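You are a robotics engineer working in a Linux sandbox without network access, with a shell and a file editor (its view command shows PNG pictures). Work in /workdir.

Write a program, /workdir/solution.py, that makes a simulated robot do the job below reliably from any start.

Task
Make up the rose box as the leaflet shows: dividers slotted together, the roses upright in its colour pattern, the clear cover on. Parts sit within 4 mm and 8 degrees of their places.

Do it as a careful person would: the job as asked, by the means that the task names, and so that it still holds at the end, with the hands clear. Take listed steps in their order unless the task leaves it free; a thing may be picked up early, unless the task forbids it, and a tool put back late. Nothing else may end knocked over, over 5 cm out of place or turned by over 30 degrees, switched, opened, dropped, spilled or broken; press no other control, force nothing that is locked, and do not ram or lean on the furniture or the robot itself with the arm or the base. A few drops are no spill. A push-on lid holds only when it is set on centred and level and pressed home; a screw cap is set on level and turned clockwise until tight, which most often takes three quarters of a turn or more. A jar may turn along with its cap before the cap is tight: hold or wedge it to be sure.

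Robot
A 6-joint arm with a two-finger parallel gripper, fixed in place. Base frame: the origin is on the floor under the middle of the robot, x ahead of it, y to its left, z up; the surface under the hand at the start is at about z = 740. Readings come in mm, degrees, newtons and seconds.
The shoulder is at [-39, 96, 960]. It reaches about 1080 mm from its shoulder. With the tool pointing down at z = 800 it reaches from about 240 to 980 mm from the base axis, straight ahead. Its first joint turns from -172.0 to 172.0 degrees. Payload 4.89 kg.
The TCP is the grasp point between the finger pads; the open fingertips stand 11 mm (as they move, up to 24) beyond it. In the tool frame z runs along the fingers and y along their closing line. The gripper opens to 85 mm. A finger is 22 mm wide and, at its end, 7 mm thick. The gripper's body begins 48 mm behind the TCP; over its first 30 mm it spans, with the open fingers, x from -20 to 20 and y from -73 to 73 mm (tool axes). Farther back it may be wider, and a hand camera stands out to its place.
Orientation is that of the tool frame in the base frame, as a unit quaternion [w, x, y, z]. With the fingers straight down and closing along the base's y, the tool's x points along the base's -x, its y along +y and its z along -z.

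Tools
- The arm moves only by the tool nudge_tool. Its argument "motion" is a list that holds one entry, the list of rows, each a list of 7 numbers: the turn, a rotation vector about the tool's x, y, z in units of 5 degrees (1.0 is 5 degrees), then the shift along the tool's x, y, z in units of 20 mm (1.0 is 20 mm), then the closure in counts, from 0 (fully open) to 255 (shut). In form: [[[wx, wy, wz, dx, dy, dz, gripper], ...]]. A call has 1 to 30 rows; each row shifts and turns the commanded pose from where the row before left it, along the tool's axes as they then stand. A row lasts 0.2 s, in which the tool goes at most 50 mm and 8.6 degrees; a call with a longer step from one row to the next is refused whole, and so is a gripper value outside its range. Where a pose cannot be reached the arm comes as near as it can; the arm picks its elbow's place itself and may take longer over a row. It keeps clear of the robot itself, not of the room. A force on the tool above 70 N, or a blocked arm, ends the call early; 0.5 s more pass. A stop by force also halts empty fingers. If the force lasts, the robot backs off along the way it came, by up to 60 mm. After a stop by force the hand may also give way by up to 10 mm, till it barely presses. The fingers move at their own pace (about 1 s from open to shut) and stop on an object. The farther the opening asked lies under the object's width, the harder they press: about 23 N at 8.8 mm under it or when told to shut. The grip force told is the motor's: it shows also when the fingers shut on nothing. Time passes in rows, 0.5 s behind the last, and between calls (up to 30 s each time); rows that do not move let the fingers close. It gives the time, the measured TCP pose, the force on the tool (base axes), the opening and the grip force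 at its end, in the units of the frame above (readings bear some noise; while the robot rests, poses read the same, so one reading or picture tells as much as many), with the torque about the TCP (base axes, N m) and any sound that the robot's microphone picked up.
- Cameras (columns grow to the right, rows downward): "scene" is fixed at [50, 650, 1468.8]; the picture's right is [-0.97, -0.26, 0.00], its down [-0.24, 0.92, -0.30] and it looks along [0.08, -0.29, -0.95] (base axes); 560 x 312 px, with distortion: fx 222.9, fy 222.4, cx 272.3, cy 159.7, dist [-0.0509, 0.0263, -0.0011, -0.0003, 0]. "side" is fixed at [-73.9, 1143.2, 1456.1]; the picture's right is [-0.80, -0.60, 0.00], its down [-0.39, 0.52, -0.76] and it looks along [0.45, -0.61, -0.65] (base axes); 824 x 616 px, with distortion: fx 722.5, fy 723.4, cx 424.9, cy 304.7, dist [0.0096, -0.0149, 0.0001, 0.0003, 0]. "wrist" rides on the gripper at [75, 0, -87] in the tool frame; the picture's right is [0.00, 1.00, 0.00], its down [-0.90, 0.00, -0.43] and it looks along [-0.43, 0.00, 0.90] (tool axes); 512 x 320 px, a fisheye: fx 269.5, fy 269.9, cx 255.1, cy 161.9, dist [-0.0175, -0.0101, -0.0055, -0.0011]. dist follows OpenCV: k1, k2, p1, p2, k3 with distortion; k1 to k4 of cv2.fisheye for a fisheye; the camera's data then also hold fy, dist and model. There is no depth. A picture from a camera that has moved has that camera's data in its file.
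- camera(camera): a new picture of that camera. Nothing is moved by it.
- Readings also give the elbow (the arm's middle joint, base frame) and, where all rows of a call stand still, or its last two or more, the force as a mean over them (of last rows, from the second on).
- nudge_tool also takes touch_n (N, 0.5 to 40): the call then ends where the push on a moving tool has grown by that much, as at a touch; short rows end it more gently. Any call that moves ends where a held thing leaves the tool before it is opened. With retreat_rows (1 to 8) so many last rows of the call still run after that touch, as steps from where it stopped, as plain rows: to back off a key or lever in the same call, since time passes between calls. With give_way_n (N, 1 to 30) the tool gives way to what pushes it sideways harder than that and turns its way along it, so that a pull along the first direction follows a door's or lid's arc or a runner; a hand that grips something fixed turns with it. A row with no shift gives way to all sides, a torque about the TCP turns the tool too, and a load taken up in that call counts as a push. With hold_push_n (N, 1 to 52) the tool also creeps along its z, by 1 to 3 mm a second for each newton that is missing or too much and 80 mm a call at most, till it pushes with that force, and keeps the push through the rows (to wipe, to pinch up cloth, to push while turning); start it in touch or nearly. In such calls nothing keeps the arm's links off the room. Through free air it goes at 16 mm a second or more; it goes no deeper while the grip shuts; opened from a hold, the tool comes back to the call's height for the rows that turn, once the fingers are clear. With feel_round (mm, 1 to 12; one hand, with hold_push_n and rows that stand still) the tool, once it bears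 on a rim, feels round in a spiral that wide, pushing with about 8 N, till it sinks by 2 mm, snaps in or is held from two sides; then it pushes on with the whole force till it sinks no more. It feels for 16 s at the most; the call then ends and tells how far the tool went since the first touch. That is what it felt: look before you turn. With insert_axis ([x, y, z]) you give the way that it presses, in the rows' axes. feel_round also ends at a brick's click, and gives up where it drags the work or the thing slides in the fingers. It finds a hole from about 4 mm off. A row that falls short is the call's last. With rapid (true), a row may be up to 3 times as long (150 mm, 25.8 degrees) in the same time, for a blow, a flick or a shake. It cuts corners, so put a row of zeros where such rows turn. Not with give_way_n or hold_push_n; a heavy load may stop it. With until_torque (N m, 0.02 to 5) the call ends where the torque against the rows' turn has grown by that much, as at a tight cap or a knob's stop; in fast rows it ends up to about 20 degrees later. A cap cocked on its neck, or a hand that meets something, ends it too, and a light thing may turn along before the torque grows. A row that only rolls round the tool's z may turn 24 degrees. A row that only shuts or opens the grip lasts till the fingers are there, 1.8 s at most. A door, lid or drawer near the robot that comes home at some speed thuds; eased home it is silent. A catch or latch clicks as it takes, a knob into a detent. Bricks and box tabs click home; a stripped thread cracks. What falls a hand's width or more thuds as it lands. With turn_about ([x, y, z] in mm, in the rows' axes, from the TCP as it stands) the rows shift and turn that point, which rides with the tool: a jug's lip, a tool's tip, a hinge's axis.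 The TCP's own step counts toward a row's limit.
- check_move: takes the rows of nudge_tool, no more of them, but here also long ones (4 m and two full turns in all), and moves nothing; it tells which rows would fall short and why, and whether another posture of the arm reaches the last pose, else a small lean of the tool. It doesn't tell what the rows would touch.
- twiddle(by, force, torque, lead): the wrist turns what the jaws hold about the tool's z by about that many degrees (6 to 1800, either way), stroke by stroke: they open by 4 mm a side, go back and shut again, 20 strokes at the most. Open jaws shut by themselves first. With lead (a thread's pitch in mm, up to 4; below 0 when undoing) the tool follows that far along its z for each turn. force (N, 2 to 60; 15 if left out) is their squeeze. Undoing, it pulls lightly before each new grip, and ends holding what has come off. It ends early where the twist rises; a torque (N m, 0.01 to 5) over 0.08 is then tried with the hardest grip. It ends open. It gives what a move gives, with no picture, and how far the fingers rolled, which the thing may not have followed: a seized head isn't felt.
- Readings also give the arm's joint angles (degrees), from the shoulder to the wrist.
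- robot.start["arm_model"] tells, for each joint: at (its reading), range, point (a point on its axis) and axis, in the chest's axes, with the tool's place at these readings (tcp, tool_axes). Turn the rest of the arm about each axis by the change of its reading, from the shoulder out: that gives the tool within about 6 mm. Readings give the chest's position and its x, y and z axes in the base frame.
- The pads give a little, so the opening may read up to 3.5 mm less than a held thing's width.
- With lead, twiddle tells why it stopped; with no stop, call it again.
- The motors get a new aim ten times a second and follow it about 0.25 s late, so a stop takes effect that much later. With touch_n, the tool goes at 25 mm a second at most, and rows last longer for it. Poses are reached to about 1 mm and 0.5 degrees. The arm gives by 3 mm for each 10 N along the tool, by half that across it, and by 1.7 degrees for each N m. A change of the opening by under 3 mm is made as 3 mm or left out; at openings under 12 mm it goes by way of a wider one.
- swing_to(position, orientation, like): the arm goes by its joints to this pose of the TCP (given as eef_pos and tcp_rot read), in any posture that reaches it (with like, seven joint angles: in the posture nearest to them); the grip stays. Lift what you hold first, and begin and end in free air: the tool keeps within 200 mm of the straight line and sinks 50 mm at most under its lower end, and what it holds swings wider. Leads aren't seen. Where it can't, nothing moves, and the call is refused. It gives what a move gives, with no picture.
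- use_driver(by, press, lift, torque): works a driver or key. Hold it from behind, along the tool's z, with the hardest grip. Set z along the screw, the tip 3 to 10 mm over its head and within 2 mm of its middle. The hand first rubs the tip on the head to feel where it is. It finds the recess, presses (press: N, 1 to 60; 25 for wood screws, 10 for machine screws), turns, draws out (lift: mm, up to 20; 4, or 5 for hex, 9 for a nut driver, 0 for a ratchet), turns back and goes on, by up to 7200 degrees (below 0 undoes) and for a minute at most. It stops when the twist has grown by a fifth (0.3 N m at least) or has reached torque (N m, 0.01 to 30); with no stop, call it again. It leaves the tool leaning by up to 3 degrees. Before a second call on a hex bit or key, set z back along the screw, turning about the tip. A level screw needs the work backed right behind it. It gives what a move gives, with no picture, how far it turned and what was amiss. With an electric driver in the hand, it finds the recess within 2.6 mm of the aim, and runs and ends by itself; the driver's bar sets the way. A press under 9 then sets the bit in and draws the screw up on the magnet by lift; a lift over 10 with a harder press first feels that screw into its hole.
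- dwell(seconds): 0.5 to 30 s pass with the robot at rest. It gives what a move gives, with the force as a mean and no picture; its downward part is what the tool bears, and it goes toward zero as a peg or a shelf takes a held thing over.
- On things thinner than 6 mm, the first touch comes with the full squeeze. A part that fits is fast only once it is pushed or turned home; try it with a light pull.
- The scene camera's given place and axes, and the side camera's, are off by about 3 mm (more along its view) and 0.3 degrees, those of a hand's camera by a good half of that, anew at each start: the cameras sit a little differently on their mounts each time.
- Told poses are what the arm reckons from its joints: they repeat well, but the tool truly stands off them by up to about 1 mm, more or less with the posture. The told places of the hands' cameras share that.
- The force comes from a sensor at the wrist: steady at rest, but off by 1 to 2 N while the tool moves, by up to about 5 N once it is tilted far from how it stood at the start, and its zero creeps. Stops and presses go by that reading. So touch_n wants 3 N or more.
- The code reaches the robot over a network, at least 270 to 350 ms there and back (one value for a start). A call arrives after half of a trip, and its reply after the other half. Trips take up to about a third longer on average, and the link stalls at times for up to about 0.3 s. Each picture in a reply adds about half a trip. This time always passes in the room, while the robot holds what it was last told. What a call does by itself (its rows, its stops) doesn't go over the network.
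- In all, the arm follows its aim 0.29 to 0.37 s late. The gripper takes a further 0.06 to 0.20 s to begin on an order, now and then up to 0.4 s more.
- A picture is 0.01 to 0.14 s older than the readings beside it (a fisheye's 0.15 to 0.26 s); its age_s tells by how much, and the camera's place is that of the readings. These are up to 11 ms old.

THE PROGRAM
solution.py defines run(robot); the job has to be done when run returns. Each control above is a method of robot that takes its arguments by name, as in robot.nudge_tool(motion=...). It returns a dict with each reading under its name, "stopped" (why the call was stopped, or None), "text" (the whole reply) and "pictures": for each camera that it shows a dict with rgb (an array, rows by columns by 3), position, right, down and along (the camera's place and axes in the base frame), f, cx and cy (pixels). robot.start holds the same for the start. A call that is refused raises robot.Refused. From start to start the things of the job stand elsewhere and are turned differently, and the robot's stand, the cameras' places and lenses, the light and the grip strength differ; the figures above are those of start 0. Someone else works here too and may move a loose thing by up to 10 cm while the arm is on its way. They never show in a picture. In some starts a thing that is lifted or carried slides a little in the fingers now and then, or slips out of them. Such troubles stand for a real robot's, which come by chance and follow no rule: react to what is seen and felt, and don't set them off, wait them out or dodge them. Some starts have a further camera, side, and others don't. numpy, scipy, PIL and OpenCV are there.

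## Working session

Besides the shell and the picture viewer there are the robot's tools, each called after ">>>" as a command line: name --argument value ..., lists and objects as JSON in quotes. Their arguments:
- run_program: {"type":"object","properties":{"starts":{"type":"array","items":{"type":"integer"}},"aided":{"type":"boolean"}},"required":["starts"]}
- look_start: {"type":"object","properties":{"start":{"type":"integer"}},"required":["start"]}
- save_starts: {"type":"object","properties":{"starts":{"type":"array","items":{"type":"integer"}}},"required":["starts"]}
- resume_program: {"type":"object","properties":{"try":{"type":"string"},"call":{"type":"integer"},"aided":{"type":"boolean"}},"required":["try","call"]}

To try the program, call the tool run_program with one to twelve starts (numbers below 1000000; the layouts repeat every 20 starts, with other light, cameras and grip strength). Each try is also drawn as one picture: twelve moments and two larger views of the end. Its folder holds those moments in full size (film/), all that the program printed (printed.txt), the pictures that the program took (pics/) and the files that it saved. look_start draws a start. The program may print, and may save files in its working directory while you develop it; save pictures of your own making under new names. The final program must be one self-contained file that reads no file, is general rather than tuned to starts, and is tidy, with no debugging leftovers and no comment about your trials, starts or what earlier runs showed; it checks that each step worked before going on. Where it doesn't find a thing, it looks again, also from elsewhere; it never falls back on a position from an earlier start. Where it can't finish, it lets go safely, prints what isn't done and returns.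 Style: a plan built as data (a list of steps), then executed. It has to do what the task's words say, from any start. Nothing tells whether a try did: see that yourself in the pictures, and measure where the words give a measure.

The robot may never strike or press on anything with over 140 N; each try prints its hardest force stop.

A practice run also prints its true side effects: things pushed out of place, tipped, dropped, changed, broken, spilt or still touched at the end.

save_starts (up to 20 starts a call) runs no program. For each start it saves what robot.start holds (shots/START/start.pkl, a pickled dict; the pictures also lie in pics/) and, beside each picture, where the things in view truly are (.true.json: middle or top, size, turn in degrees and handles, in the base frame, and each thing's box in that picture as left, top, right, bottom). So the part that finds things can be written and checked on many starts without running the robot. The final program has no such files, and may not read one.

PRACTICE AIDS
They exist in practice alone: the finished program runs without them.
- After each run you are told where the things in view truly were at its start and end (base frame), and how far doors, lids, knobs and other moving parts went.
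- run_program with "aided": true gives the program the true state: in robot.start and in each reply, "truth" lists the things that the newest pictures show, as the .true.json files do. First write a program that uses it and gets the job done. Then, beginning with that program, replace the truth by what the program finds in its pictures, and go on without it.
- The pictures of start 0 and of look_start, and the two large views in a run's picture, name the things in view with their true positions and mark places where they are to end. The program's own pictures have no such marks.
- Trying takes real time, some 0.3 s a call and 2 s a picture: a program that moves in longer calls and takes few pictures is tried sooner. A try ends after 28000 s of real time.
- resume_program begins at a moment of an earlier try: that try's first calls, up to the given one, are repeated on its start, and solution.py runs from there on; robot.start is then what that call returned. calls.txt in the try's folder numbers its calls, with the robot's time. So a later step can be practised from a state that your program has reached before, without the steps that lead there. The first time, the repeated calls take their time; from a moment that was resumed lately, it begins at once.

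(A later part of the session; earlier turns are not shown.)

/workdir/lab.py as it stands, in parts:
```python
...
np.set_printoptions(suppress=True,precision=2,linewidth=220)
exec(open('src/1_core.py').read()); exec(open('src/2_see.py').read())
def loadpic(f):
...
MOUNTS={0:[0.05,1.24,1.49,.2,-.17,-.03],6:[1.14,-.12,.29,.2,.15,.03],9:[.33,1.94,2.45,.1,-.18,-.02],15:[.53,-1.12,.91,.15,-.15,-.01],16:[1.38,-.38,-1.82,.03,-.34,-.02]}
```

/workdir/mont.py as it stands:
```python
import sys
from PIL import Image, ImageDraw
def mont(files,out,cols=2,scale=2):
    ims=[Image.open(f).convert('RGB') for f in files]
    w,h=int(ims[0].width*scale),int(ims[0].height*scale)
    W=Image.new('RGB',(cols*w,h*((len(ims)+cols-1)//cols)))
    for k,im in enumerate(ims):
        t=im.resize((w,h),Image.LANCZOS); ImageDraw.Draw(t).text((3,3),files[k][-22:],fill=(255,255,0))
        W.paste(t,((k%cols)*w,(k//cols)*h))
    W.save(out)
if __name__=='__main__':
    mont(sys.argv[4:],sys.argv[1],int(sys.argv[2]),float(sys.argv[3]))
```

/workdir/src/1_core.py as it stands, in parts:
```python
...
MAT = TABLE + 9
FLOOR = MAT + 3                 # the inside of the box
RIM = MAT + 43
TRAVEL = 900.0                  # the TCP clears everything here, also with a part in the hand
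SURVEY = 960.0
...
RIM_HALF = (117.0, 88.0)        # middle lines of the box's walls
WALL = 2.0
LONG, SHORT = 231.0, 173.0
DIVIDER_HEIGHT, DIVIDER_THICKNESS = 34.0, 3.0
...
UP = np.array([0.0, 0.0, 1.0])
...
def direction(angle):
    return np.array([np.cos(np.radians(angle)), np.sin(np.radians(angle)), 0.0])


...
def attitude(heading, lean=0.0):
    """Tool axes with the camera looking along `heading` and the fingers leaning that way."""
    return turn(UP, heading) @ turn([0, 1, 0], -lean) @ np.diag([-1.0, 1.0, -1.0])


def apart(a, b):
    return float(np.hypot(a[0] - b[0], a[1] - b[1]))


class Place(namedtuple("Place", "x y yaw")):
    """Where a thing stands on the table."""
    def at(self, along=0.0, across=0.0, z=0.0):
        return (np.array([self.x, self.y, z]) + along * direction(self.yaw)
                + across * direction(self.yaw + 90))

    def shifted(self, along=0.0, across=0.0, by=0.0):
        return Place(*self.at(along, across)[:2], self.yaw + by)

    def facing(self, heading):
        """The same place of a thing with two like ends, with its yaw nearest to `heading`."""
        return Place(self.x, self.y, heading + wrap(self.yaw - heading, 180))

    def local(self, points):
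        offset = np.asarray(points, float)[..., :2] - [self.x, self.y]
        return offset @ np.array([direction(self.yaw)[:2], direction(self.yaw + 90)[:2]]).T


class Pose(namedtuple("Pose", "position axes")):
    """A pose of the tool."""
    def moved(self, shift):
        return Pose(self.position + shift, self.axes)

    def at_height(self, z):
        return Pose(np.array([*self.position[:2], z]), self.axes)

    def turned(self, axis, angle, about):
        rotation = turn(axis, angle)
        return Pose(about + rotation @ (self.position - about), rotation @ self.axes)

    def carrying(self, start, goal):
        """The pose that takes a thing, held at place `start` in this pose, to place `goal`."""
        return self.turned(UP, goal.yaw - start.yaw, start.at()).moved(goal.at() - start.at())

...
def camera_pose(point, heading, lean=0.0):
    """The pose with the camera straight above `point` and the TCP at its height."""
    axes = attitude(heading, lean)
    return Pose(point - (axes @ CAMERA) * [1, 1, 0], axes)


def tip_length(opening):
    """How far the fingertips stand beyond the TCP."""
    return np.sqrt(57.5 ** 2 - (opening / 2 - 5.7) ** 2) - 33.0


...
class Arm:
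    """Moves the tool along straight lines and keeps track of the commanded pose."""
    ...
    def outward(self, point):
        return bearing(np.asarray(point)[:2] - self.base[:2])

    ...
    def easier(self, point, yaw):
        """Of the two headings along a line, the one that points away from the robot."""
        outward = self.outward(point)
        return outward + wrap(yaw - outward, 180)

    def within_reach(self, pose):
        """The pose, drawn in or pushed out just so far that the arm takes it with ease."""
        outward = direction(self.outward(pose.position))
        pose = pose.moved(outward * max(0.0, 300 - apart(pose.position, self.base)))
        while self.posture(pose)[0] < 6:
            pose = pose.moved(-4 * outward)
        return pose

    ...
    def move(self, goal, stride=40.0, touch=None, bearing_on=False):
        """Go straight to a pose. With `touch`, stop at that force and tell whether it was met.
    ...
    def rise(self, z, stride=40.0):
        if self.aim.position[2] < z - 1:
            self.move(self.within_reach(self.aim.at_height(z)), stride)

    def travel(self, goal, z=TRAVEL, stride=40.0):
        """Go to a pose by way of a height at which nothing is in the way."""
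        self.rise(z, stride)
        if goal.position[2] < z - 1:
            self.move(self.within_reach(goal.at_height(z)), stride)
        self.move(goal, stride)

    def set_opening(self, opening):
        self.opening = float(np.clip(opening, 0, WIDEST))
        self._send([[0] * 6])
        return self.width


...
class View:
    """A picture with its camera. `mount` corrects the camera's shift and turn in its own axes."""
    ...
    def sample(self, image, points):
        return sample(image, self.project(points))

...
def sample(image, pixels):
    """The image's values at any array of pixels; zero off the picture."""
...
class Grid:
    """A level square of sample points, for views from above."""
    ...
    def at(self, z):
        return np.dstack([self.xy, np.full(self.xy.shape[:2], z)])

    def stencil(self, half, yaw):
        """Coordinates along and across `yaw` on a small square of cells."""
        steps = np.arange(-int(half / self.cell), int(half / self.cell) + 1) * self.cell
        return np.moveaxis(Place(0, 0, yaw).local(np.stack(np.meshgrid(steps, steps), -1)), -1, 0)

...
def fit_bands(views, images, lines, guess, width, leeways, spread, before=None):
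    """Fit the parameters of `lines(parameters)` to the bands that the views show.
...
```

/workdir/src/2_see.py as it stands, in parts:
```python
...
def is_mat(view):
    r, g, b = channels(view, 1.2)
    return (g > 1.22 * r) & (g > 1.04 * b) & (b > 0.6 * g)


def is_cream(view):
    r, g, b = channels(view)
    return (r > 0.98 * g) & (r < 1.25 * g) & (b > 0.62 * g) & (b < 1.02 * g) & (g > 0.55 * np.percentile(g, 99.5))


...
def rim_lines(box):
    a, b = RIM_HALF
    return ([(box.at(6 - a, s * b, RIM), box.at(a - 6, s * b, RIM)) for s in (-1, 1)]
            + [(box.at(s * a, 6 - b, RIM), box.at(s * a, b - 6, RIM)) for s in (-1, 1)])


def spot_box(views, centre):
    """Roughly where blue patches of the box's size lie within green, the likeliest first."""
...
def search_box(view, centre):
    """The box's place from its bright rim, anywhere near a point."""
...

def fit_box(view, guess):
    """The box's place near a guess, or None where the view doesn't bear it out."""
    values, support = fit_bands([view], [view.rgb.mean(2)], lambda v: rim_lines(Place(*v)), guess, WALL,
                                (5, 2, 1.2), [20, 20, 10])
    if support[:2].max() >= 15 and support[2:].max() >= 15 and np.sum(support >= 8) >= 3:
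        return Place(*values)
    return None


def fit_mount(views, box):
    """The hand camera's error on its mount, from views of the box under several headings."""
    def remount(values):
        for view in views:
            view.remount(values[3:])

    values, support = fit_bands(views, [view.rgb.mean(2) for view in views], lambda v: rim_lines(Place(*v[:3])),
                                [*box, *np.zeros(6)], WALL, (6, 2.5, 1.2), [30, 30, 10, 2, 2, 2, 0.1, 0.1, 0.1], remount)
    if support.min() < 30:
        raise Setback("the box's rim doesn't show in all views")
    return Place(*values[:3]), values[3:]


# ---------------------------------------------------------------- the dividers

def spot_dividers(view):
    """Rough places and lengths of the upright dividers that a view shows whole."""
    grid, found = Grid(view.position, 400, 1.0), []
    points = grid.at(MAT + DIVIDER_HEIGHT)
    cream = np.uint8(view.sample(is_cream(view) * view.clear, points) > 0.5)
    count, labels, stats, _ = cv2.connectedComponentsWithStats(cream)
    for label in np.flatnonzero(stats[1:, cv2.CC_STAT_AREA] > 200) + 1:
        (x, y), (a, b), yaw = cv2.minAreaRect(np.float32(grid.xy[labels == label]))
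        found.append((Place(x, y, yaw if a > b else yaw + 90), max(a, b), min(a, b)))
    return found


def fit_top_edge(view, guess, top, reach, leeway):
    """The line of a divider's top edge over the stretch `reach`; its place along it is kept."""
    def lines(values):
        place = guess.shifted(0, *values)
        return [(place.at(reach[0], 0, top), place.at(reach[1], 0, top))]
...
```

View /workdir/v/m.png

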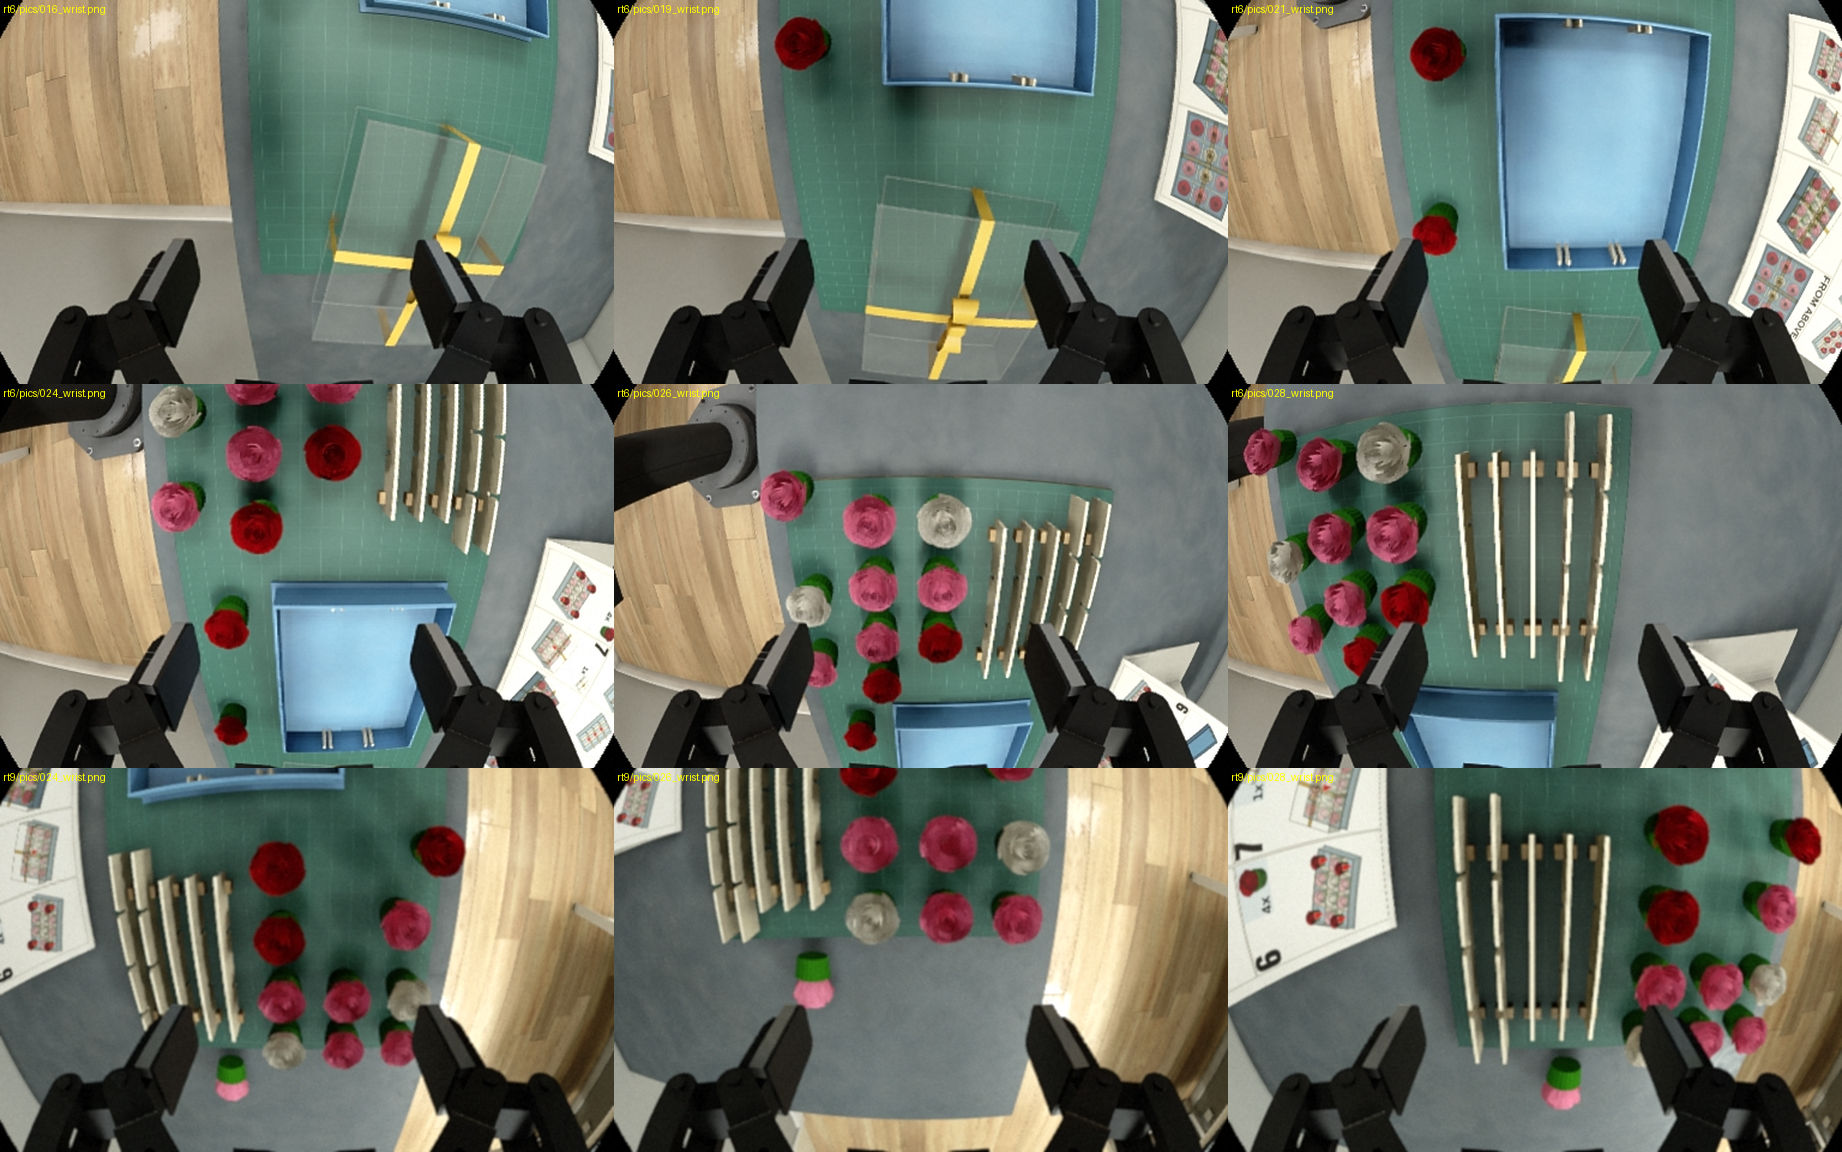

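```bash
cd /workdir && python3 - <<'EOF'
s=open('src/2_see.py').read()
a=s.index("def fit_box(view, guess):")
s=s[:a]+'''def fit_box(view, guess):
    """The box's place near a guess, or None where the view doesn't bear it out."""
    values, support = fit_bands([view], [view.rgb.mean(2)], lambda v: rim_lines(Place(*v)), guess, WALL,
                                (5, 2, 1.2), [20, 20, 10])
    if support[:2].max() >= 15 and support[2:].max() >= 15 and np.sum(support >= 8) >= 3:
        return Place(*values)
    return None


def fit_mount(views, guess):
    """The box's place together with the error of the hand's camera on its mount, or None."""
    def remount(values):
        for view in views:
            view.remount(values[3:])

    values, support = fit_bands(views, [view.rgb.mean(2) for view in views], lambda v: rim_lines(Place(*v[:3])),
                                [*guess, *np.zeros(6)], WALL, (6, 2.5, 1.2), [30, 30, 10, 2, 2, 2, 0.1, 0.1, 0.1], remount)
    return (Place(*values[:3]), values[3:]) if np.sort(support)[1] >= 12 * len(views) else None


# ---------------------------------------------------------------- the dividers

Blob = namedtuple("Blob", "place length width")


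def spot_dividers(view):
    """Long, cream patches on the mat: single upright dividers, or several that hide each other."""
    grid, found = Grid(view.position, 400, 1.0), []
    points = grid.at(MAT + DIVIDER_HEIGHT)
    along, across = grid.stencil(6, view.pose.heading)
    cream = np.uint8(view.sample(is_cream(view) * view.clear, points) > 0.5)
    cream = cv2.morphologyEx(cream, cv2.MORPH_CLOSE, np.uint8((np.abs(across) < 0.75) & (np.abs(along) < 6.1)))
    green = view.sample(is_mat(view), points)
    count, labels, stats, _ = cv2.connectedComponentsWithStats(cream)
    for label in np.flatnonzero(stats[1:, cv2.CC_STAT_AREA] > 200) + 1:
        patch = np.uint8(labels == label)
        (x, y), sizes, yaw = cv2.minAreaRect(np.float32(grid.xy[patch > 0]))
        ring = cv2.dilate(patch, np.ones((21, 21))) > patch
        if 90 < max(sizes) < LONG + 40 and min(sizes) < 160 and green[ring].mean() > 0.25:
            found.append(Blob(Place(x, y, yaw if sizes[0] > sizes[1] else yaw + 90), max(sizes), min(sizes)))
    return found


def fit_top_edge(view, guess, top, reach, leeway):
    """The line of a divider's top edge over the stretch `reach`; its place along it is kept."""
    def lines(values):
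        place = guess.shifted(0, *values)
        return [(place.at(reach[0], 0, top), place.at(reach[1], 0, top))]

    values, support = fit_bands([view], [view.rgb[..., 0]], lines, [0, 0], DIVIDER_THICKNESS, (leeway, 1.5), [20, 10])
    return guess.shifted(0, *values) if support[0] >= 0.5 * (reach[1] - reach[0]) / 4 else None


def edge_profile(view, place, top, steps):
    """The brightness along a divider's top edge, as a share of the usual."""
    points = place.at(0, 0, top) + steps[:, None, None] * direction(place.yaw) \\
        + np.array([-0.5, 0, 0.5])[:, None] * direction(place.yaw + 90)
    seen = view.sample(np.ones(view.rgb.shape[:2]), points).min(1) > 0.99
    profile = view.sample(view.rgb[..., 0], points).mean(1)
    return profile / max(np.percentile(profile, 80), 1), seen


def fit_near_end(view, place, length, top, leeway):
    """The divider's place from the end that points against its yaw, or None."""
    steps = np.arange(-leeway - 4, leeway + 12, 0.1) - length / 2
    profile, seen = edge_profile(view, place, top, steps)
    slope = gaussian_filter1d(profile, 5, order=1) * 10 * (gaussian_filter1d(seen * 1.0, 5) > 0.99)
    strong = np.flatnonzero(slope > max(0.7 * slope.max(), 0.08))
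    if not len(strong):
        return None
    last = strong[strong > strong[-1] - 15]
    return place.shifted(steps[last[slope[last].argmax()]] + length / 2)
'''
open('src/2_see.py','w').write(s)
EOF
cat > src/9_dev.py <<'EOF'


import json as _json, traceback as _tb
np.set_printoptions(suppress=True,precision=2,linewidth=220)
_F=open('dev.txt','w')
def note(*a):
    def f(x):
        if isinstance(x,Place): return 'P(%.1f,%.1f,%.2f)'%tuple(x)
        if isinstance(x,(float,np.floating)): return '%.2f'%x
        if isinstance(x,(list,tuple)): return '('+' '.join(f(y) for y in x)+')'
        return str(x)
    print(*[f(x) for x in a],file=_F,flush=True)
class _Log:
    def __init__(s,r): s._r=r; s.start=r.start; s.Refused=r.Refused; s.n=0; s.last=r.start; s.f=open('log.jsonl','w'); s.truth=r.start.get('truth')
    def __getattr__(s,name):
        def call(**kw):
            r=getattr(s._r,name)(**kw); s.n+=1
            if 'truth' in r: s.truth=r['truth']
            if 'eef_pos' in r:
                s.last=r
                extra={k:v for k,v in kw.items() if k!='motion'}
                note('   #%d'%s.n,'t',r['t'],str(r['eef_pos']),'F',str(r['contact_force']),'M',str(r['moment']),'w',r['gripper_width'],r['finger_force'],extra or '',(r['stopped'] or '')[:120], str([l for l in r['text'].split('\n') if 'sound' in l or 'short' in l or 'felt' in l] or ''))
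            if name=='camera':
                p=r['pictures'][kw['camera']]
                s.f.write(_json.dumps({'n':s.n,'cam':kw['camera'],'pos':[float(x) for x in p['position']],'eef':s.last['eef_pos'],'rot':s.last['tcp_rot'],'w':s.last['gripper_width'],'truth':r.get('truth'),'mount':[float(x) for x in _JOB[0].mount] if _JOB else [0]*6})+'\n'); s.f.flush()
                note('   #%d'%s.n,'picture',kw['camera'])
            return r
        return call
_JOB=[]
_init=Job.__init__
def _i(self,*a,**k): _init(self,*a,**k); _JOB[:]=[self]
Job.__init__=_i
_run=run
def run(robot):
    try: _run(_Log(robot))
    except Exception:
        note(_tb.format_exc()); raise
EOF
cat > src/3_job.py <<'EOF'


# ---------------------------------------------------------------- the job

class Job:
    def __init__(self, robot):
        self.robot, self.arm = robot, Arm(robot)
        self.mount = np.zeros(6)
        self.box = None

    def look(self):
        picture = self.robot.camera(camera="wrist")["pictures"]["wrist"]
        return View(picture, self.mount, self.arm.pose, self.arm.width)

    def look_from(self, pose, z=TRAVEL):
        self.arm.travel(self.arm.within_reach(pose), z)
        return self.look()

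    def find_box(self):
        arm = self.arm
        views = [View(picture) for picture in self.robot.start["pictures"].values()]
        for point in spot_box(views, arm.base):
            pose = Pose(np.array([*point, SURVEY]), attitude(arm.outward(point)))
            view = self.look_from(pose, SURVEY)
            fit = fit_mount([view], search_box(view, point))
            if fit:
                break
        box = fit[0]
        away = arm.easier(box, box.yaw + 90)
        box = box.facing(away + 90)
        views = [self.look_from(Pose(box.at(z=z), attitude(away + by)), z)
                 for by, z in ((-90, 900), (0, 900), (90, 900), (0, 850))]
        self.box, self.mount = fit_mount(views, box)
        note("box", self.box, "mount", self.mount)
EOF
cat > src/4_exp.py <<'EOF'
def run(robot):
    job=Job(robot); arm=job.arm; job.find_box(); box=job.box
    p=box.at(210,60,SURVEY); h=arm.easier(p,box.yaw)
    v=job.look_from(Pose(p+15*direction(h),attitude(h)),SURVEY)
    blobs=spot_dividers(v); note('survey',blobs)
    near=max(blobs,key=lambda b:b.length*b.width).place
    for length,u,w in ((LONG,0,-29),(LONG,0,29),(SHORT,0,0),(SHORT,-58,0),(SHORT,58,0)):
        top=MAT+DIVIDER_HEIGHT
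        for _ in range(4):
            near=near.facing(arm.outward(near))
            v=job.look_from(camera_pose(near.at(-100,0,910),near.yaw))
            blobs=spot_dividers(v); note('blobs',blobs)
            good=[b.place for b in blobs if abs(b.length-length)<12 and b.width<18]
            if good:
                g=min(good,key=lambda p:apart(p,near)).facing(near.yaw)
                if abs(g.local(v.position)[1])<4 and abs(g.yaw-near.yaw)<3: break
                near=g
        g=fit_top_edge(v,g,top,(-length/2+8,length/2-30),4)
        g2=fit_near_end(v,g,length,top,6); note('divider',g,g2); g=g2
        off=0 if length==LONG else -7
        arm.opening=16
        grasp=Pose(g.at(off,0,top-15+tip_length(3)),attitude(g.yaw))
        arm.move(grasp.at_height(grasp.position[2]+25)); arm.set_opening(16)
        note('touch',arm.move(grasp,4,touch=6))
        note('width',arm.set_opening(0))
        g0=arm.pose
        arm.move(arm.aim.at_height(830),10)
        arm.rise(880)
        slot=job.box.shifted(u,w,0 if length==LONG else 90); slot=slot.facing(arm.outward(slot))
        h=slot.yaw
        wall=(RIM_HALF[0] if length==LONG else RIM_HALF[1])
        v=job.look_from(camera_pose(slot.at(-wall-3,0,855),h),880)
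        b=fit_box(v,job.box); note('box',b); job.box=b
        slot=job.box.shifted(u,w,0 if length==LONG else 90).facing(h)
        P=arm.pose
        ztop=P.position[2]-(g0.position[2]-top)
        held=Place(*P.position[:2],P.heading).shifted(-off)
        e=fit_top_edge(v,held,ztop,(off-78,off-22),3); note('held',held,e, held.local(e.at()))
        if length==SHORT:
            e2=fit_near_end(v,e,length,ztop,5); note('end',e2,held.local(e2.at()))
            held=e2
        else:
            steps=np.arange(-72,-44,1.0); pr,_=edge_profile(v,e,ztop,steps); note('slot',pr)
            held=e
        # seat pose
        seat=P.carrying(held,slot).moved(UP*(FLOOR+DIVIDER_HEIGHT-ztop))
        d=direction(slot.yaw); side=direction(slot.yaw+90)
        def tilted(along,z,ang):
            corner=slot.at(-length/2,0,FLOOR)
            return seat.turned(side,-ang,corner).moved(along*d+UP*(z-FLOOR))
        ang=np.degrees(12/length)
        arm.move(tilted(1.5,RIM+3,ang),20)
        job.look()
        note('t1',arm.move(tilted(1.5,RIM-6,ang),3,touch=4))
        job.look()
        note('t2',arm.move(tilted(-0.8,RIM-6,ang),1.2,touch=6))
        note('t3',arm.move(tilted(-0.5,RIM-6,0),3,touch=4))
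        job.look()
        note('t4',arm.move(tilted(-0.2,FLOOR-3,0),3,touch=8,bearing_on=True), 'depth',arm.pose.position[2]-seat.position[2])
        job.look()
        arm.set_opening(16)
        arm.rise(850,15)
        job.look()
    job.look_from(Pose(job.box.at(z=900),attitude(job.box.yaw-90)))
EOF
cat > build.sh <<'EOF'
cat src/1_core.py src/2_see.py src/3_job.py src/4_exp.py src/9_dev.py > solution.py && python3 -m py_compile solution.py
EOF
sh build.sh; cat > t5.py <<'EOF'
from lab import *
for v in views('005_start10'):
    g=search_box(v,v.pose.position); print(fit_mount([v],g))
for s in MOUNTS:
    for v in views(f'005_start{s}',MOUNTS[s])[5:]:
        print(s,[(np.round(b.place).tolist(),round(b.length),round(b.width)) for b in spot_dividers(v)])
EOF
python3 t5.py
```

```text
(Place(x=np.float64(776.8813658426643), y=np.float64(32.69884265926157), yaw=np.float64(134.95102396871138)), array([-0.01,  0.46, -3.01, -0.03, -0.23, -0.02]))
(Place(x=np.float64(776.4676149476279), y=np.float64(32.50974235835997), yaw=np.float64(134.91336677016446)), array([-0.  ,  0.45, -3.28, -0.04, -0.19, -0.02]))
(Place(x=np.float64(776.7251147473454), y=np.float64(32.78185371662912), yaw=np.float64(134.97147507353378)), array([-0.  ,  0.45, -3.36, -0.07, -0.27, -0.02]))
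0 []
0 []
0 [([435.0, 708.0, 90.0], 180, 14)]
0 [([437.0, 710.0, 92.0], 171, 15), ([464.0, 709.0, 91.0], 170, 10)]
0 []
0 [([517.0, 711.0, 90.0], 232, 7), ([543.0, 711.0, 90.0], 232, 7), ([440.0, 709.0, 90.0], 171, 5), ([466.0, 709.0, 90.0], 170, 5), ([490.0, 709.0, 90.0], 171, 9)]
6 [([739.0, -760.0, 84.0], 100, 6)]
6 []
6 []
6 [([736.0, -217.0, 87.0], 115, 15)]
6 [([764.0, -187.0, 90.0], 175, 8), ([733.0, -185.0, 90.0], 174, 16)]
6 [([818.0, -189.0, 90.0], 227, 7), ([843.0, -190.0, 90.0], 226, 6), ([740.0, -190.0, 90.0], 170, 4), ([791.0, -189.0, 90.0], 170, 13)]
9 [([471.0, 161.0, 98.0], 94, 16)]
9 []
9 [([535.0, 708.0, 90.0], 180, 15)]
9 [([537.0, 708.0, 91.0], 169, 14), ([564.0, 708.0, 93.0], 169, 16)]
9 [([564.0, 731.0, 91.0], 127, 11), ([537.0, 733.0, 93.0], 123, 17)]
9 [([617.0, 711.0, 90.0], 230, 7), ([642.0, 710.0, 90.0], 229, 10), ([540.0, 709.0, 90.0], 170, 6), ([566.0, 708.0, 90.0], 169, 6), ([590.0, 708.0, 90.0], 168, 8)]
15 []
15 []
15 []
15 [([267.0, 687.0, 177.0], 116, 14), ([265.0, 714.0, 180.0], 120, 6)]
15 [([235.0, 685.0, 1.0], 176, 16), ([236.0, 714.0, 1.0], 176, 10)]
15 [([239.0, 689.0, 180.0], 170, 5), ([238.0, 715.0, 0.0], 170, 6), ([238.0, 739.0, 180.0], 170, 8), ([239.0, 768.0, 0.0], 227, 8), ([240.0, 793.0, 180.0], 227, 6)]
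16 []
16 []
16 []
16 [([366.0, 487.0, 180.0], 121, 11), ([364.0, 514.0, 180.0], 123, 8)]
16 [([335.0, 489.0, 3.0], 177, 16), ([335.0, 515.0, 2.0], 177, 13)]
16 [([340.0, 490.0, 180.0], 171, 5), ([340.0, 516.0, 180.0], 173, 6), ([339.0, 540.0, 180.0], 172, 9), ([341.0, 567.0, -0.0], 231, 7), ([341.0, 594.0, 1.0], 229, 8)]
```

>>> run_program --starts '[0]' --aided true

```text
start 0: the program crashed; ended at 74 s after 49 calls; force stops 0; side effects: none; picture: runs/006_start0/film.png
truly, at the start (base frame, mm): long divider middle [518.0, 710.0, 766.0], turned -90.0 degrees; long divider middle [544.0, 710.0, 766.0], turned -90.0 degrees; short divider middle [440.0, 710.0, 766.0], turned -90.0 degrees; short divider middle [466.0, 710.0, 766.0], turned -90.0 degrees; short divider middle [492.0, 710.0, 766.0], turned -90.0 degrees; red paper rose middle [260.0, 529.0, 777.0], turned -12.0 degrees; pink paper rose middle [386.0, 741.0, 777.0], turned -90.0 degrees; pink paper rose middle [314.0, 876.0, 760.0], turned 29.0 degrees; red paper rose middle [386.0, 617.0, 777.0], turned -90.0 degrees; pink paper rose middle [324.0, 679.0, 777.0], turned -90.0 degrees; white paper rose middle [262.0, 741.0, 777.0], turned -90.0 degrees; white paper rose middle [386.0, 803.0, 777.0], turned -90.0 degrees; pink paper rose middle [261.0, 645.0, 777.0], turned 107.0 degrees; red paper rose middle [386.0, 679.0, 777.0], turned -90.0 degrees; pink paper rose middle [263.0, 414.0, 777.0], turned -28.0 degrees; pink paper rose middle [262.0, 803.0, 777.0], turned -90.0 degrees
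truly, at the end (base frame, mm): long divider middle [454.0, 424.0, 771.0], turned -90.0 degrees; long divider middle [544.0, 710.0, 766.0], turned -90.0 degrees; short divider middle [440.0, 710.0, 766.0], turned -90.0 degrees; short divider middle [466.0, 710.0, 766.0], turned -90.0 degrees; short divider middle [492.0, 710.0, 766.0], turned -90.0 degrees; red paper rose middle [260.0, 529.0, 777.0], turned -12.0 degrees; pink paper rose middle [386.0, 741.0, 777.0], turned -90.0 degrees; pink paper rose middle [314.0, 876.0, 760.0], turned 29.0 degrees; red paper rose middle [386.0, 617.0, 777.0], turned -90.0 degrees; pink paper rose middle [324.0, 679.0, 777.0], turned -90.0 degrees; white paper rose middle [262.0, 741.0, 777.0], turned -90.0 degrees; white paper rose middle [386.0, 803.0, 777.0], turned -90.0 degrees; pink paper rose middle [261.0, 645.0, 777.0], turned 107.0 degrees; red paper rose middle [386.0, 679.0, 777.0], turned -90.0 degrees; pink paper rose middle [263.0, 414.0, 777.0], turned -28.0 degrees; pink paper rose middle [262.0, 803.0, 777.0], turned -90.0 degrees
Traceback (most recent call last):
  File "solution.py", line 719, in run
    try: _run(_Log(robot))
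         ~~~~^^^^^^^^^^^^^
  File "solution.py", line 639, in run
    g2=fit_near_end(v,g,length,top,6); note('divider',g,g2); g=g2
  File "solution.py", line 580, in fit_near_end
    profile, seen = edge_profile(view, place, top, steps)
                    ~~~~~~~~~~~~^^^^^^^^^^^^^^^^^^^^^^^^^
  File "solution.py", line 570, in edge_profile
    points = place.at(0, 0, top) + steps[:, None, None] * direction(place.yaw) \
             ^^^^^^^^
AttributeError: 'NoneType' object has no attribute 'at'
```

```bash
cd /workdir && tail -n +14 runs/006_start0/dev.txt | cut -c1-260; python3 mont.py v/m.png 3 1.2 $(ls runs/006_start0/pics/*wrist.png | tail -9)
```

```text
   #13 picture wrist
survey ((P(436.3,709.5,91.79) 170.98 15.74) (P(464.4,709.6,91.14) 170.99 10.84))
   #14 t 28.30 [437.2, 684.2, 908.8] F [0.1, 0.0, -0.3] M [-0.01, 0.01, 0.0] w 85.20 0.00   
   #15 picture wrist
blobs ((P(513.0,711.8,89.73) 231.02 14.94) (P(541.9,670.3,90.00) 148.00 8.00) (P(437.9,710.3,90.00) 172.00 8.00) (P(466.6,710.3,91.12) 172.01 6.92) (P(487.4,710.3,90.00) 172.00 13.00))
   #16 t 30.40 [513.1, 686.9, 909.7] F [0.1, 0.3, -0.7] M [-0.08, 0.03, 0.0] w 85.20 0.00   
   #17 picture wrist
blobs ((P(517.8,711.6,90.00) 232.00 6.00) (P(543.8,712.1,90.00) 233.00 6.00) (P(439.8,709.6,90.00) 172.00 4.00) (P(465.8,709.6,90.00) 172.00 4.00) (P(490.8,710.1,90.00) 173.00 6.00))
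   #18 t 32.20 [517.4, 687.0, 910.0] F [-0.7, 0.2, -0.7] M [-0.03, -0.12, 0.01] w 85.20 0.00   
   #19 picture wrist
blobs ((P(515.6,711.7,90.00) 232.00 9.00) (P(543.6,711.7,90.30) 232.01 6.16) (P(439.6,709.7,90.00) 172.00 5.00) (P(465.6,709.7,90.00) 172.00 5.00) (P(491.1,710.2,90.00) 173.00 6.00))
divider P(517.8,711.7,90.23) P(517.8,710.1,90.23)
   #20 t 35.10 [518.0, 710.4, 817.1] F [-0.1, 0.2, -0.2] M [-0.05, -0.02, 0.0] w 15.90 0.10   
   #21 t 36.30 [518.0, 710.4, 817.1] F [-0.2, 0.3, -0.1] M [-0.06, -0.04, 0.0] w 15.90 0.00   
   #22 t 38.70 [518.3, 710.6, 791.7] F [-0.2, 0.4, -0.1] M [-0.07, -0.04, 0.03] w 15.90 0.00 {'touch_n': 6}  
touch False
   #23 t 40.30 [518.2, 710.5, 791.7] F [-0.5, 0.3, -0.4] M [-0.05, -0.08, 0.02] w 2.80 18.10   
width 2.80
   #24 t 42.10 [518.1, 710.4, 829.8] F [0.1, 0.4, -0.8] M [-0.07, 0.0, 0.02] w 2.80 18.60   
   #25 t 43.50 [517.9, 710.2, 879.9] F [-0.3, -0.1, -0.8] M [0.0, -0.02, -0.02] w 2.80 18.40   
   #26 t 46.30 [454.4, 380.3, 879.8] F [-0.2, 0.4, -0.7] M [-0.08, -0.03, 0.0] w 2.80 18.40   
   #27 t 47.50 [454.0, 380.6, 855.3] F [-0.3, 0.1, -0.5] M [0.0, -0.05, 0.03] w 2.80 18.00   
   #28 picture wrist
box P(424.7,425.3,90.30)
held P(454.0,380.6,-269.84) P(454.2,380.6,-269.64) [ 0.   -0.16]
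slot [0.95 0.96 0.95 0.94 0.96 0.95 0.95 0.97 0.95 0.95 1.13 0.97 0.63 0.57 0.54 0.54 0.57 0.59 0.88 0.99 1.   1.01 1.01 0.99 1.   1.01 1.   1.01]
   #29 t 49.70 [453.8, 424.7, 843.4] F [-0.2, -0.1, -0.8] M [0.03, -0.03, 0.01] w 2.80 18.60   
   #30 picture wrist
   #31 t 51.80 [454.4, 424.6, 835.1] F [-0.5, -0.3, -0.2] M [0.03, -0.07, 0.03] w 2.80 18.00 {'touch_n': 4}  
t1 False
   #32 picture wrist
   #33 t 53.80 [453.5, 422.7, 834.7] F [-0.4, 1.4, -0.4] M [0.0, -0.02, 0.0] w 2.80 18.10 {'touch_n': 6}  
t2 False
   #34 t 55.40 [454.2, 424.5, 828.7] F [-0.2, -0.4, -0.2] M [0.02, -0.03, 0.02] w 2.80 18.60 {'touch_n': 4}  
t3 False
   #35 picture wrist
   #36 t 59.60 [453.8, 425.1, 796.8] F [0.1, 0.3, 0.2] M [-0.02, -0.01, -0.01] w 2.80 18.60 {'touch_n': 8} stopped in row 13: the force on the tool changed by as much as was asked; the commanded pose now lies on the row's line, 
t4 True depth 2.10
   #37 picture wrist
   #38 t 61.70 [453.8, 425.1, 796.8] F [-0.3, 0.1, -0.1] M [-0.02, -0.04, 0.0] w 15.90 0.10   
   #39 t 63.60 [453.2, 424.8, 849.8] F [0.1, -0.1, -1.0] M [0.01, 0.0, 0.0] w 15.90 0.10   
   #40 picture wrist
   #41 t 65.50 [453.7, 423.7, 899.5] F [-0.1, 0.1, -0.7] M [-0.03, 0.01, 0.0] w 15.90 0.20   
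   #42 t 68.00 [516.6, 686.9, 909.8] F [-0.1, -0.2, -0.7] M [0.01, -0.02, 0.0] w 15.90 0.00   
   #43 picture wrist
blobs ((P(543.4,662.5,90.62) 133.06 6.67) (P(439.8,698.5,90.42) 149.03 4.88) (P(466.0,696.0,90.60) 144.03 4.99) (P(492.3,677.0,90.00) 106.00 5.00))
   #44 t 69.90 [517.0, 686.5, 909.8] F [-0.5, 0.1, -0.7] M [-0.03, -0.08, -0.02] w 15.90 0.10   
   #45 picture wrist
blobs ((P(543.1,662.3,90.68) 133.05 6.71) (P(439.8,697.8,90.00) 148.00 4.00) (P(465.9,695.8,90.53) 144.02 4.99) (P(492.3,676.3,90.00) 105.00 5.00))
   #46 t 71.70 [517.0, 686.5, 909.8] F [-0.3, 0.0, -0.6] M [-0.02, -0.04, -0.01] w 15.90 0.00   
   #47 picture wrist
blobs ((P(543.1,662.3,90.69) 133.05 6.70) (P(439.8,697.8,90.00) 148.00 4.00) (P(466.0,695.8,90.60) 144.02 4.99) (P(492.3,676.3,90.00) 105.00 5.00))
   #48 t 73.60 [518.2, 686.5, 910.8] F [-0.2, 0.0, -0.6] M [0.0, -0.03, 0.0] w 15.90 0.00   
   #49 picture wrist
blobs ((P(542.8,662.6,90.00) 133.00 6.00) (P(439.8,698.6,90.41) 149.02 4.94) (P(465.8,696.1,90.00) 144.00 4.00) (P(492.3,676.6,90.00) 105.00 5.00))
Traceback (most recent call last):
  File "solution.py", line 719, in run
    try: _run(_Log(robot))
         ~~~~^^^^^^^^^^^^^
  File "solution.py", line 639, in run
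    g2=fit_near_end(v,g,length,top,6); note('divider',g,g2); g=g2
  File "solution.py", line 580, in fit_near_end
    profile, seen = edge_profile(view, place, top, steps)
                    ~~~~~~~~~~~~^^^^^^^^^^^^^^^^^^^^^^^^^
  File "solution.py", line 570, in edge_profile
    points = place.at(0, 0, top) + steps[:, None, None] * direction(place.yaw) \
             ^^^^^^^^
AttributeError: 'NoneType' object has no attribute 'at'
```

View /workdir/v/m.png

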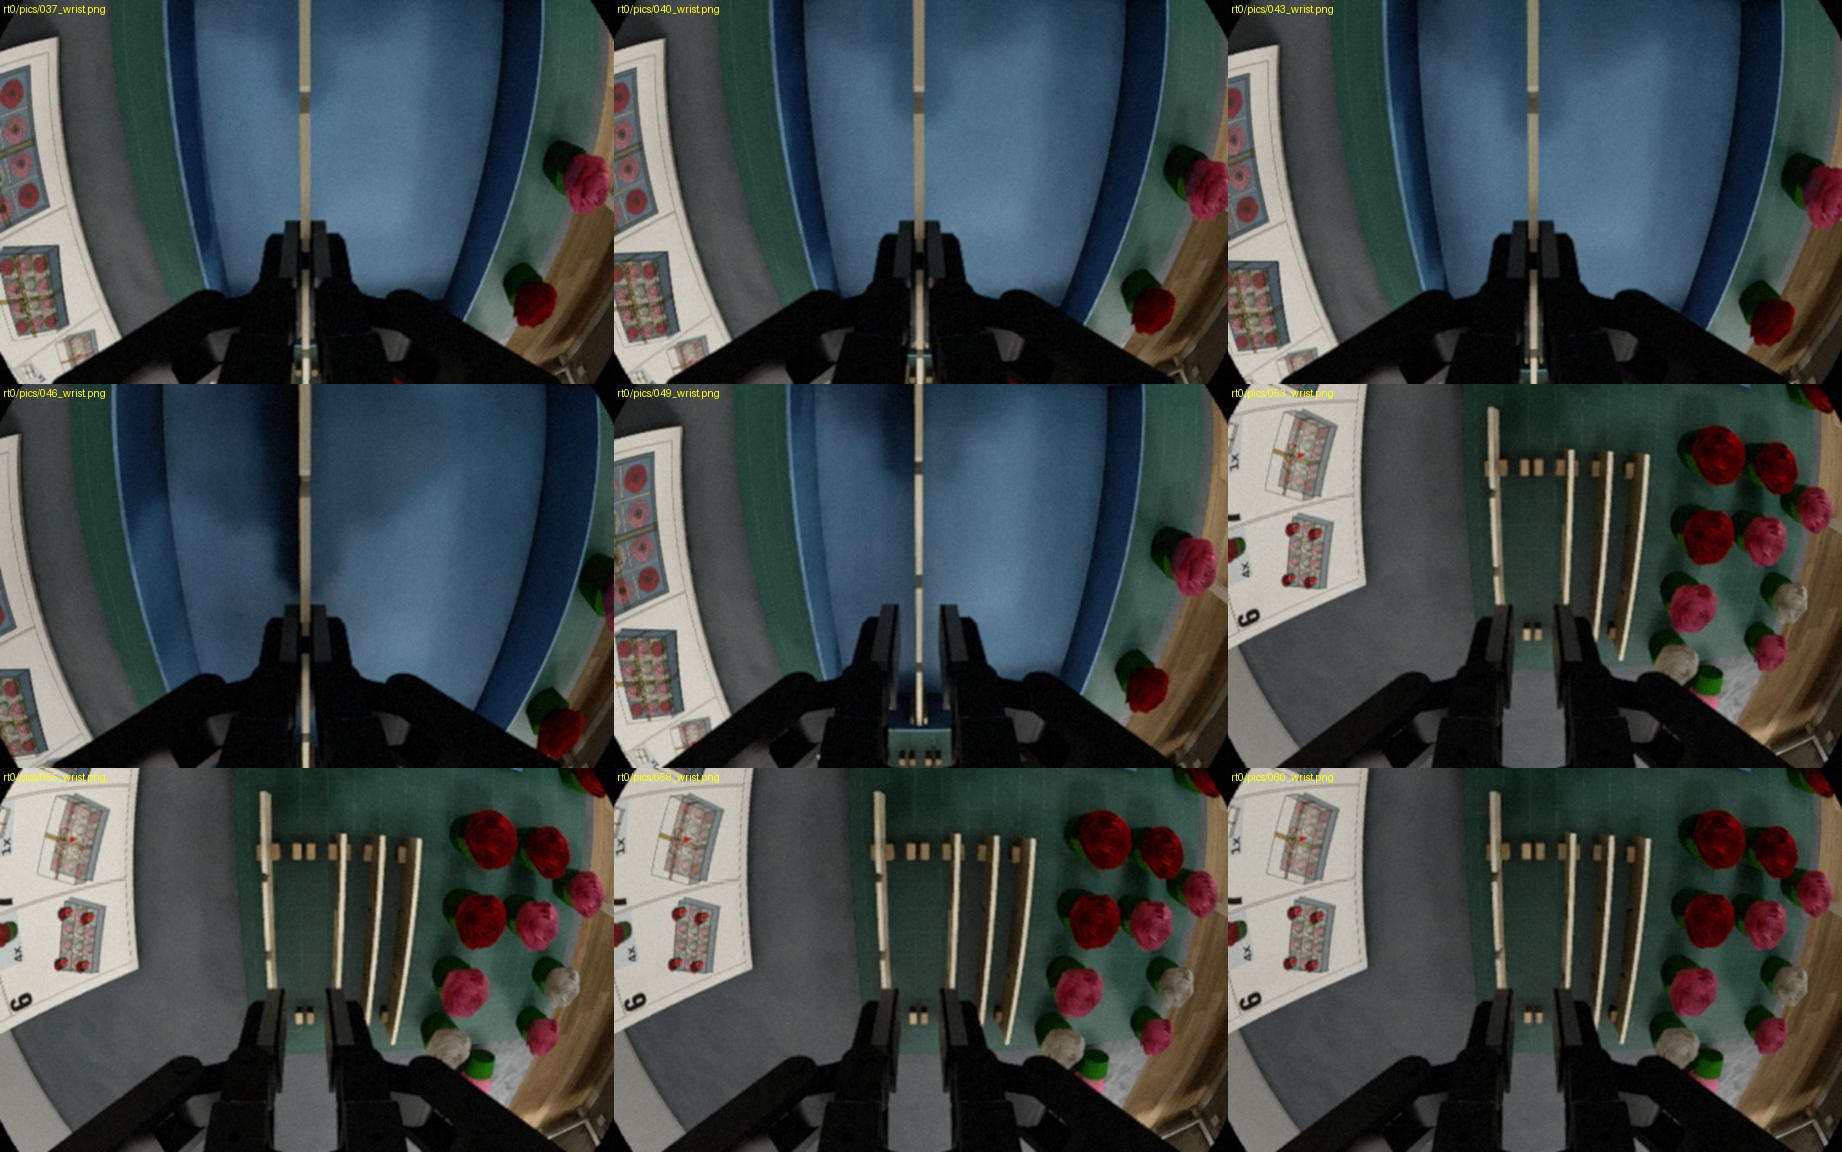

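```bash
cd /workdir && python3 - <<'EOF'
s=open('src/1_core.py').read()
s=s.replace("FLOOR = MAT + 3 ","FLOOR = MAT + 5 ")
open('src/1_core.py','w').write(s)
s=open('src/4_exp.py').read()
s=s.replace("        for _ in range(4):\n","        arm.opening=85\n        for _ in range(4):\n")
s=s.replace("off=0 if length==LONG else -7","off=80-length/2")
s=s.replace("if length==SHORT:","if True:").replace("(off-78,off-22)","(off-76,off-22)")
s=s.replace("""        job.look()
        note('t1'""","        note('t1'").replace("""        job.look()
        note('t2'""","        note('t2'").replace("""        job.look()
        note('t4'""","        note('t4'")
open('src/4_exp.py','w').write(s)
EOF
sh build.sh
```

```text
(no output)
```

>>> run_program --starts '[0]' --aided true

```text
start 0: the program ran to its end; ended at 213 s after 130 calls; force stops 0; side effects: none; picture: runs/007_start0/film.png
truly, at the start (base frame, mm): long divider middle [518.0, 710.0, 766.0], turned -90.0 degrees; long divider middle [544.0, 710.0, 766.0], turned -90.0 degrees; short divider middle [440.0, 710.0, 766.0], turned -90.0 degrees; short divider middle [466.0, 710.0, 766.0], turned -90.0 degrees; short divider middle [492.0, 710.0, 766.0], turned -90.0 degrees; red paper rose middle [260.0, 529.0, 777.0], turned -12.0 degrees; pink paper rose middle [386.0, 741.0, 777.0], turned -90.0 degrees; pink paper rose middle [314.0, 876.0, 760.0], turned 29.0 degrees; red paper rose middle [386.0, 617.0, 777.0], turned -90.0 degrees; pink paper rose middle [324.0, 679.0, 777.0], turned -90.0 degrees; white paper rose middle [262.0, 741.0, 777.0], turned -90.0 degrees; white paper rose middle [386.0, 803.0, 777.0], turned -90.0 degrees; pink paper rose middle [261.0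, 645.0, 777.0], turned 107.0 degrees; red paper rose middle [386.0, 679.0, 777.0], turned -90.0 degrees; pink paper rose middle [263.0, 414.0, 777.0], turned -28.0 degrees; pink paper rose middle [262.0, 803.0, 777.0], turned -90.0 degrees
truly, at the end (base frame, mm): long divider middle [452.0, 424.0, 771.0], turned -90.0 degrees; long divider middle [394.0, 424.0, 771.0], turned -90.0 degrees; short divider middle [424.0, 482.0, 771.0], turned 180.0 degrees; short divider middle [423.0, 366.0, 771.0], turned -180.0 degrees; short divider middle [424.0, 424.0, 771.0], turned 180.0 degrees; red paper rose middle [260.0, 529.0, 777.0], turned -12.0 degrees; pink paper rose middle [386.0, 741.0, 777.0], turned -90.0 degrees; pink paper rose middle [314.0, 876.0, 760.0], turned 29.0 degrees; red paper rose middle [386.0, 617.0, 777.0], turned -90.0 degrees; pink paper rose middle [324.0, 679.0, 777.0], turned -90.0 degrees; white paper rose middle [262.0, 741.0, 777.0], turned -90.0 degrees; white paper rose middle [386.0, 803.0, 777.0], turned -90.0 degrees; pink paper rose middle [261.0, 645.0, 777.0], turned 107.0 degrees; red paper rose middle [386.0, 679.0, 777.0], turned -90.0 degrees; pink paper rose middle [263.0, 414.0, 777.0], turned -28.0 degrees; pink paper rose middle [262.0, 803.0, 777.0], turned -90.0 degrees
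```

```bash
cd /workdir && grep -v "^   #" runs/007_start0/dev.txt | grep -v blobs | cut -c1-200; grep -B1 -A0 "^t[1-4]" runs/007_start0/dev.txt | grep "#" | cut -c1-100 | tail -12; python3 mont.py v/m.png 3 1.2 $(ls runs/007_start0/pics/*wrist.png | tail -6)
```

```text
box P(424.8,425.5,90.22) mount [-0.36  0.85  1.24  0.27 -0.25 -0.02]
survey ((P(434.7,709.5,90.00) 170.00 15.00) (P(464.5,710.0,90.74) 171.00 8.97))
divider P(518.0,710.9,90.23) P(518.0,710.0,90.23)
touch False
width 2.80
box P(424.8,425.4,90.30)
held P(454.3,416.0,-269.68) P(454.2,416.0,-269.46) [-0.    0.13]
end P(454.2,416.3,-269.46) [0.3  0.13]
t1 False
t2 False
t3 False
t4 True depth 0.00
divider P(543.9,711.9,90.26) P(543.9,710.3,90.26)
touch False
width 2.80
box P(424.5,425.5,90.26)
held P(396.2,416.3,-269.84) P(396.0,416.3,-269.54) [0.   0.16]
end P(396.0,417.1,-269.54) [0.8  0.16]
t1 False
t2 False
t3 False
t4 False depth -0.20
divider P(491.6,709.8,90.09) P(491.6,710.1,90.09)
touch False
width 2.80
box P(424.4,424.6,90.28)
held P(414.8,425.8,0.34) P(414.8,426.0,0.59) [0.   0.12]
end P(414.9,426.0,0.59) [0.1  0.12]
t1 False
t2 False
t3 False
t4 True depth -0.30
divider P(465.7,710.2,90.22) P(465.7,709.8,90.22)
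touch False
width 3.20
box P(423.5,424.4,90.19)
held P(415.4,366.0,0.57) P(415.4,366.4,0.92) [-0.    0.43]
end P(415.2,366.4,0.92) [-0.2   0.43]
t1 False
t2 False
t3 False
t4 True depth -0.30
divider P(439.9,709.5,90.31) P(439.9,710.0,90.31)
touch False
width 2.80
box P(423.4,424.9,90.32)
held P(413.6,482.5,0.23) P(413.6,483.1,0.57) [0.   0.62]
end P(413.5,483.1,0.57) [-0.1   0.62]
t1 False
t2 False
t3 False
t4 False depth 0.30
   #74 t 122.20 [416.4, 424.4, 835.0] F [-0.6, 0.0, -0.4] M [0.02, -0.07, 0.01] w 2.80 18.00 {'touch
   #75 t 123.60 [413.8, 424.4, 834.8] F [1.8, 0.1, 0.6] M [0.0, -0.07, 0.01] w 2.80 17.70 {'touch_n'
   #76 t 125.20 [417.1, 424.1, 829.3] F [-0.2, 0.2, -0.6] M [-0.04, -0.03, 0.0] w 2.80 18.10 {'touch
   #77 t 128.80 [417.5, 424.4, 796.7] F [-0.1, 0.2, 1.0] M [-0.03, 0.04, 0.03] w 2.80 18.00 {'touch_
   #97 t 159.90 [416.5, 365.8, 834.8] F [-0.3, 0.0, -0.2] M [0.01, -0.05, 0.02] w 2.80 18.00 {'touch
   #98 t 161.50 [414.2, 366.2, 834.8] F [0.0, 0.0, -0.5] M [-0.01, 0.0, 0.0] w 2.80 18.20 {'touch_n'
   #99 t 163.10 [416.6, 365.7, 828.7] F [-0.3, 0.0, -0.1] M [-0.01, -0.03, 0.01] w 2.80 18.20 {'touc
   #100 t 166.80 [416.9, 365.9, 796.8] F [0.0, -0.3, 1.1] M [0.04, 0.04, 0.01] w 2.80 18.60 {'touch_
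   #120 t 198.00 [415.4, 482.8, 833.5] F [-0.4, -0.2, -0.2] M [0.03, -0.09, 0.01] w 2.80 18.70 {'tou
   #121 t 199.60 [413.5, 482.4, 833.9] F [0.4, -0.1, -0.5] M [0.01, 0.02, 0.01] w 2.80 17.90 {'touch
   #122 t 201.20 [416.1, 481.8, 828.4] F [0.3, -0.2, -0.6] M [0.01, 0.04, 0.0] w 2.80 18.20 {'touch_
   #123 t 204.50 [416.8, 482.3, 797.1] F [-1.1, -1.0, 6.8] M [-0.06, 0.02, -0.01] w 2.80 17.50 {'tou
```

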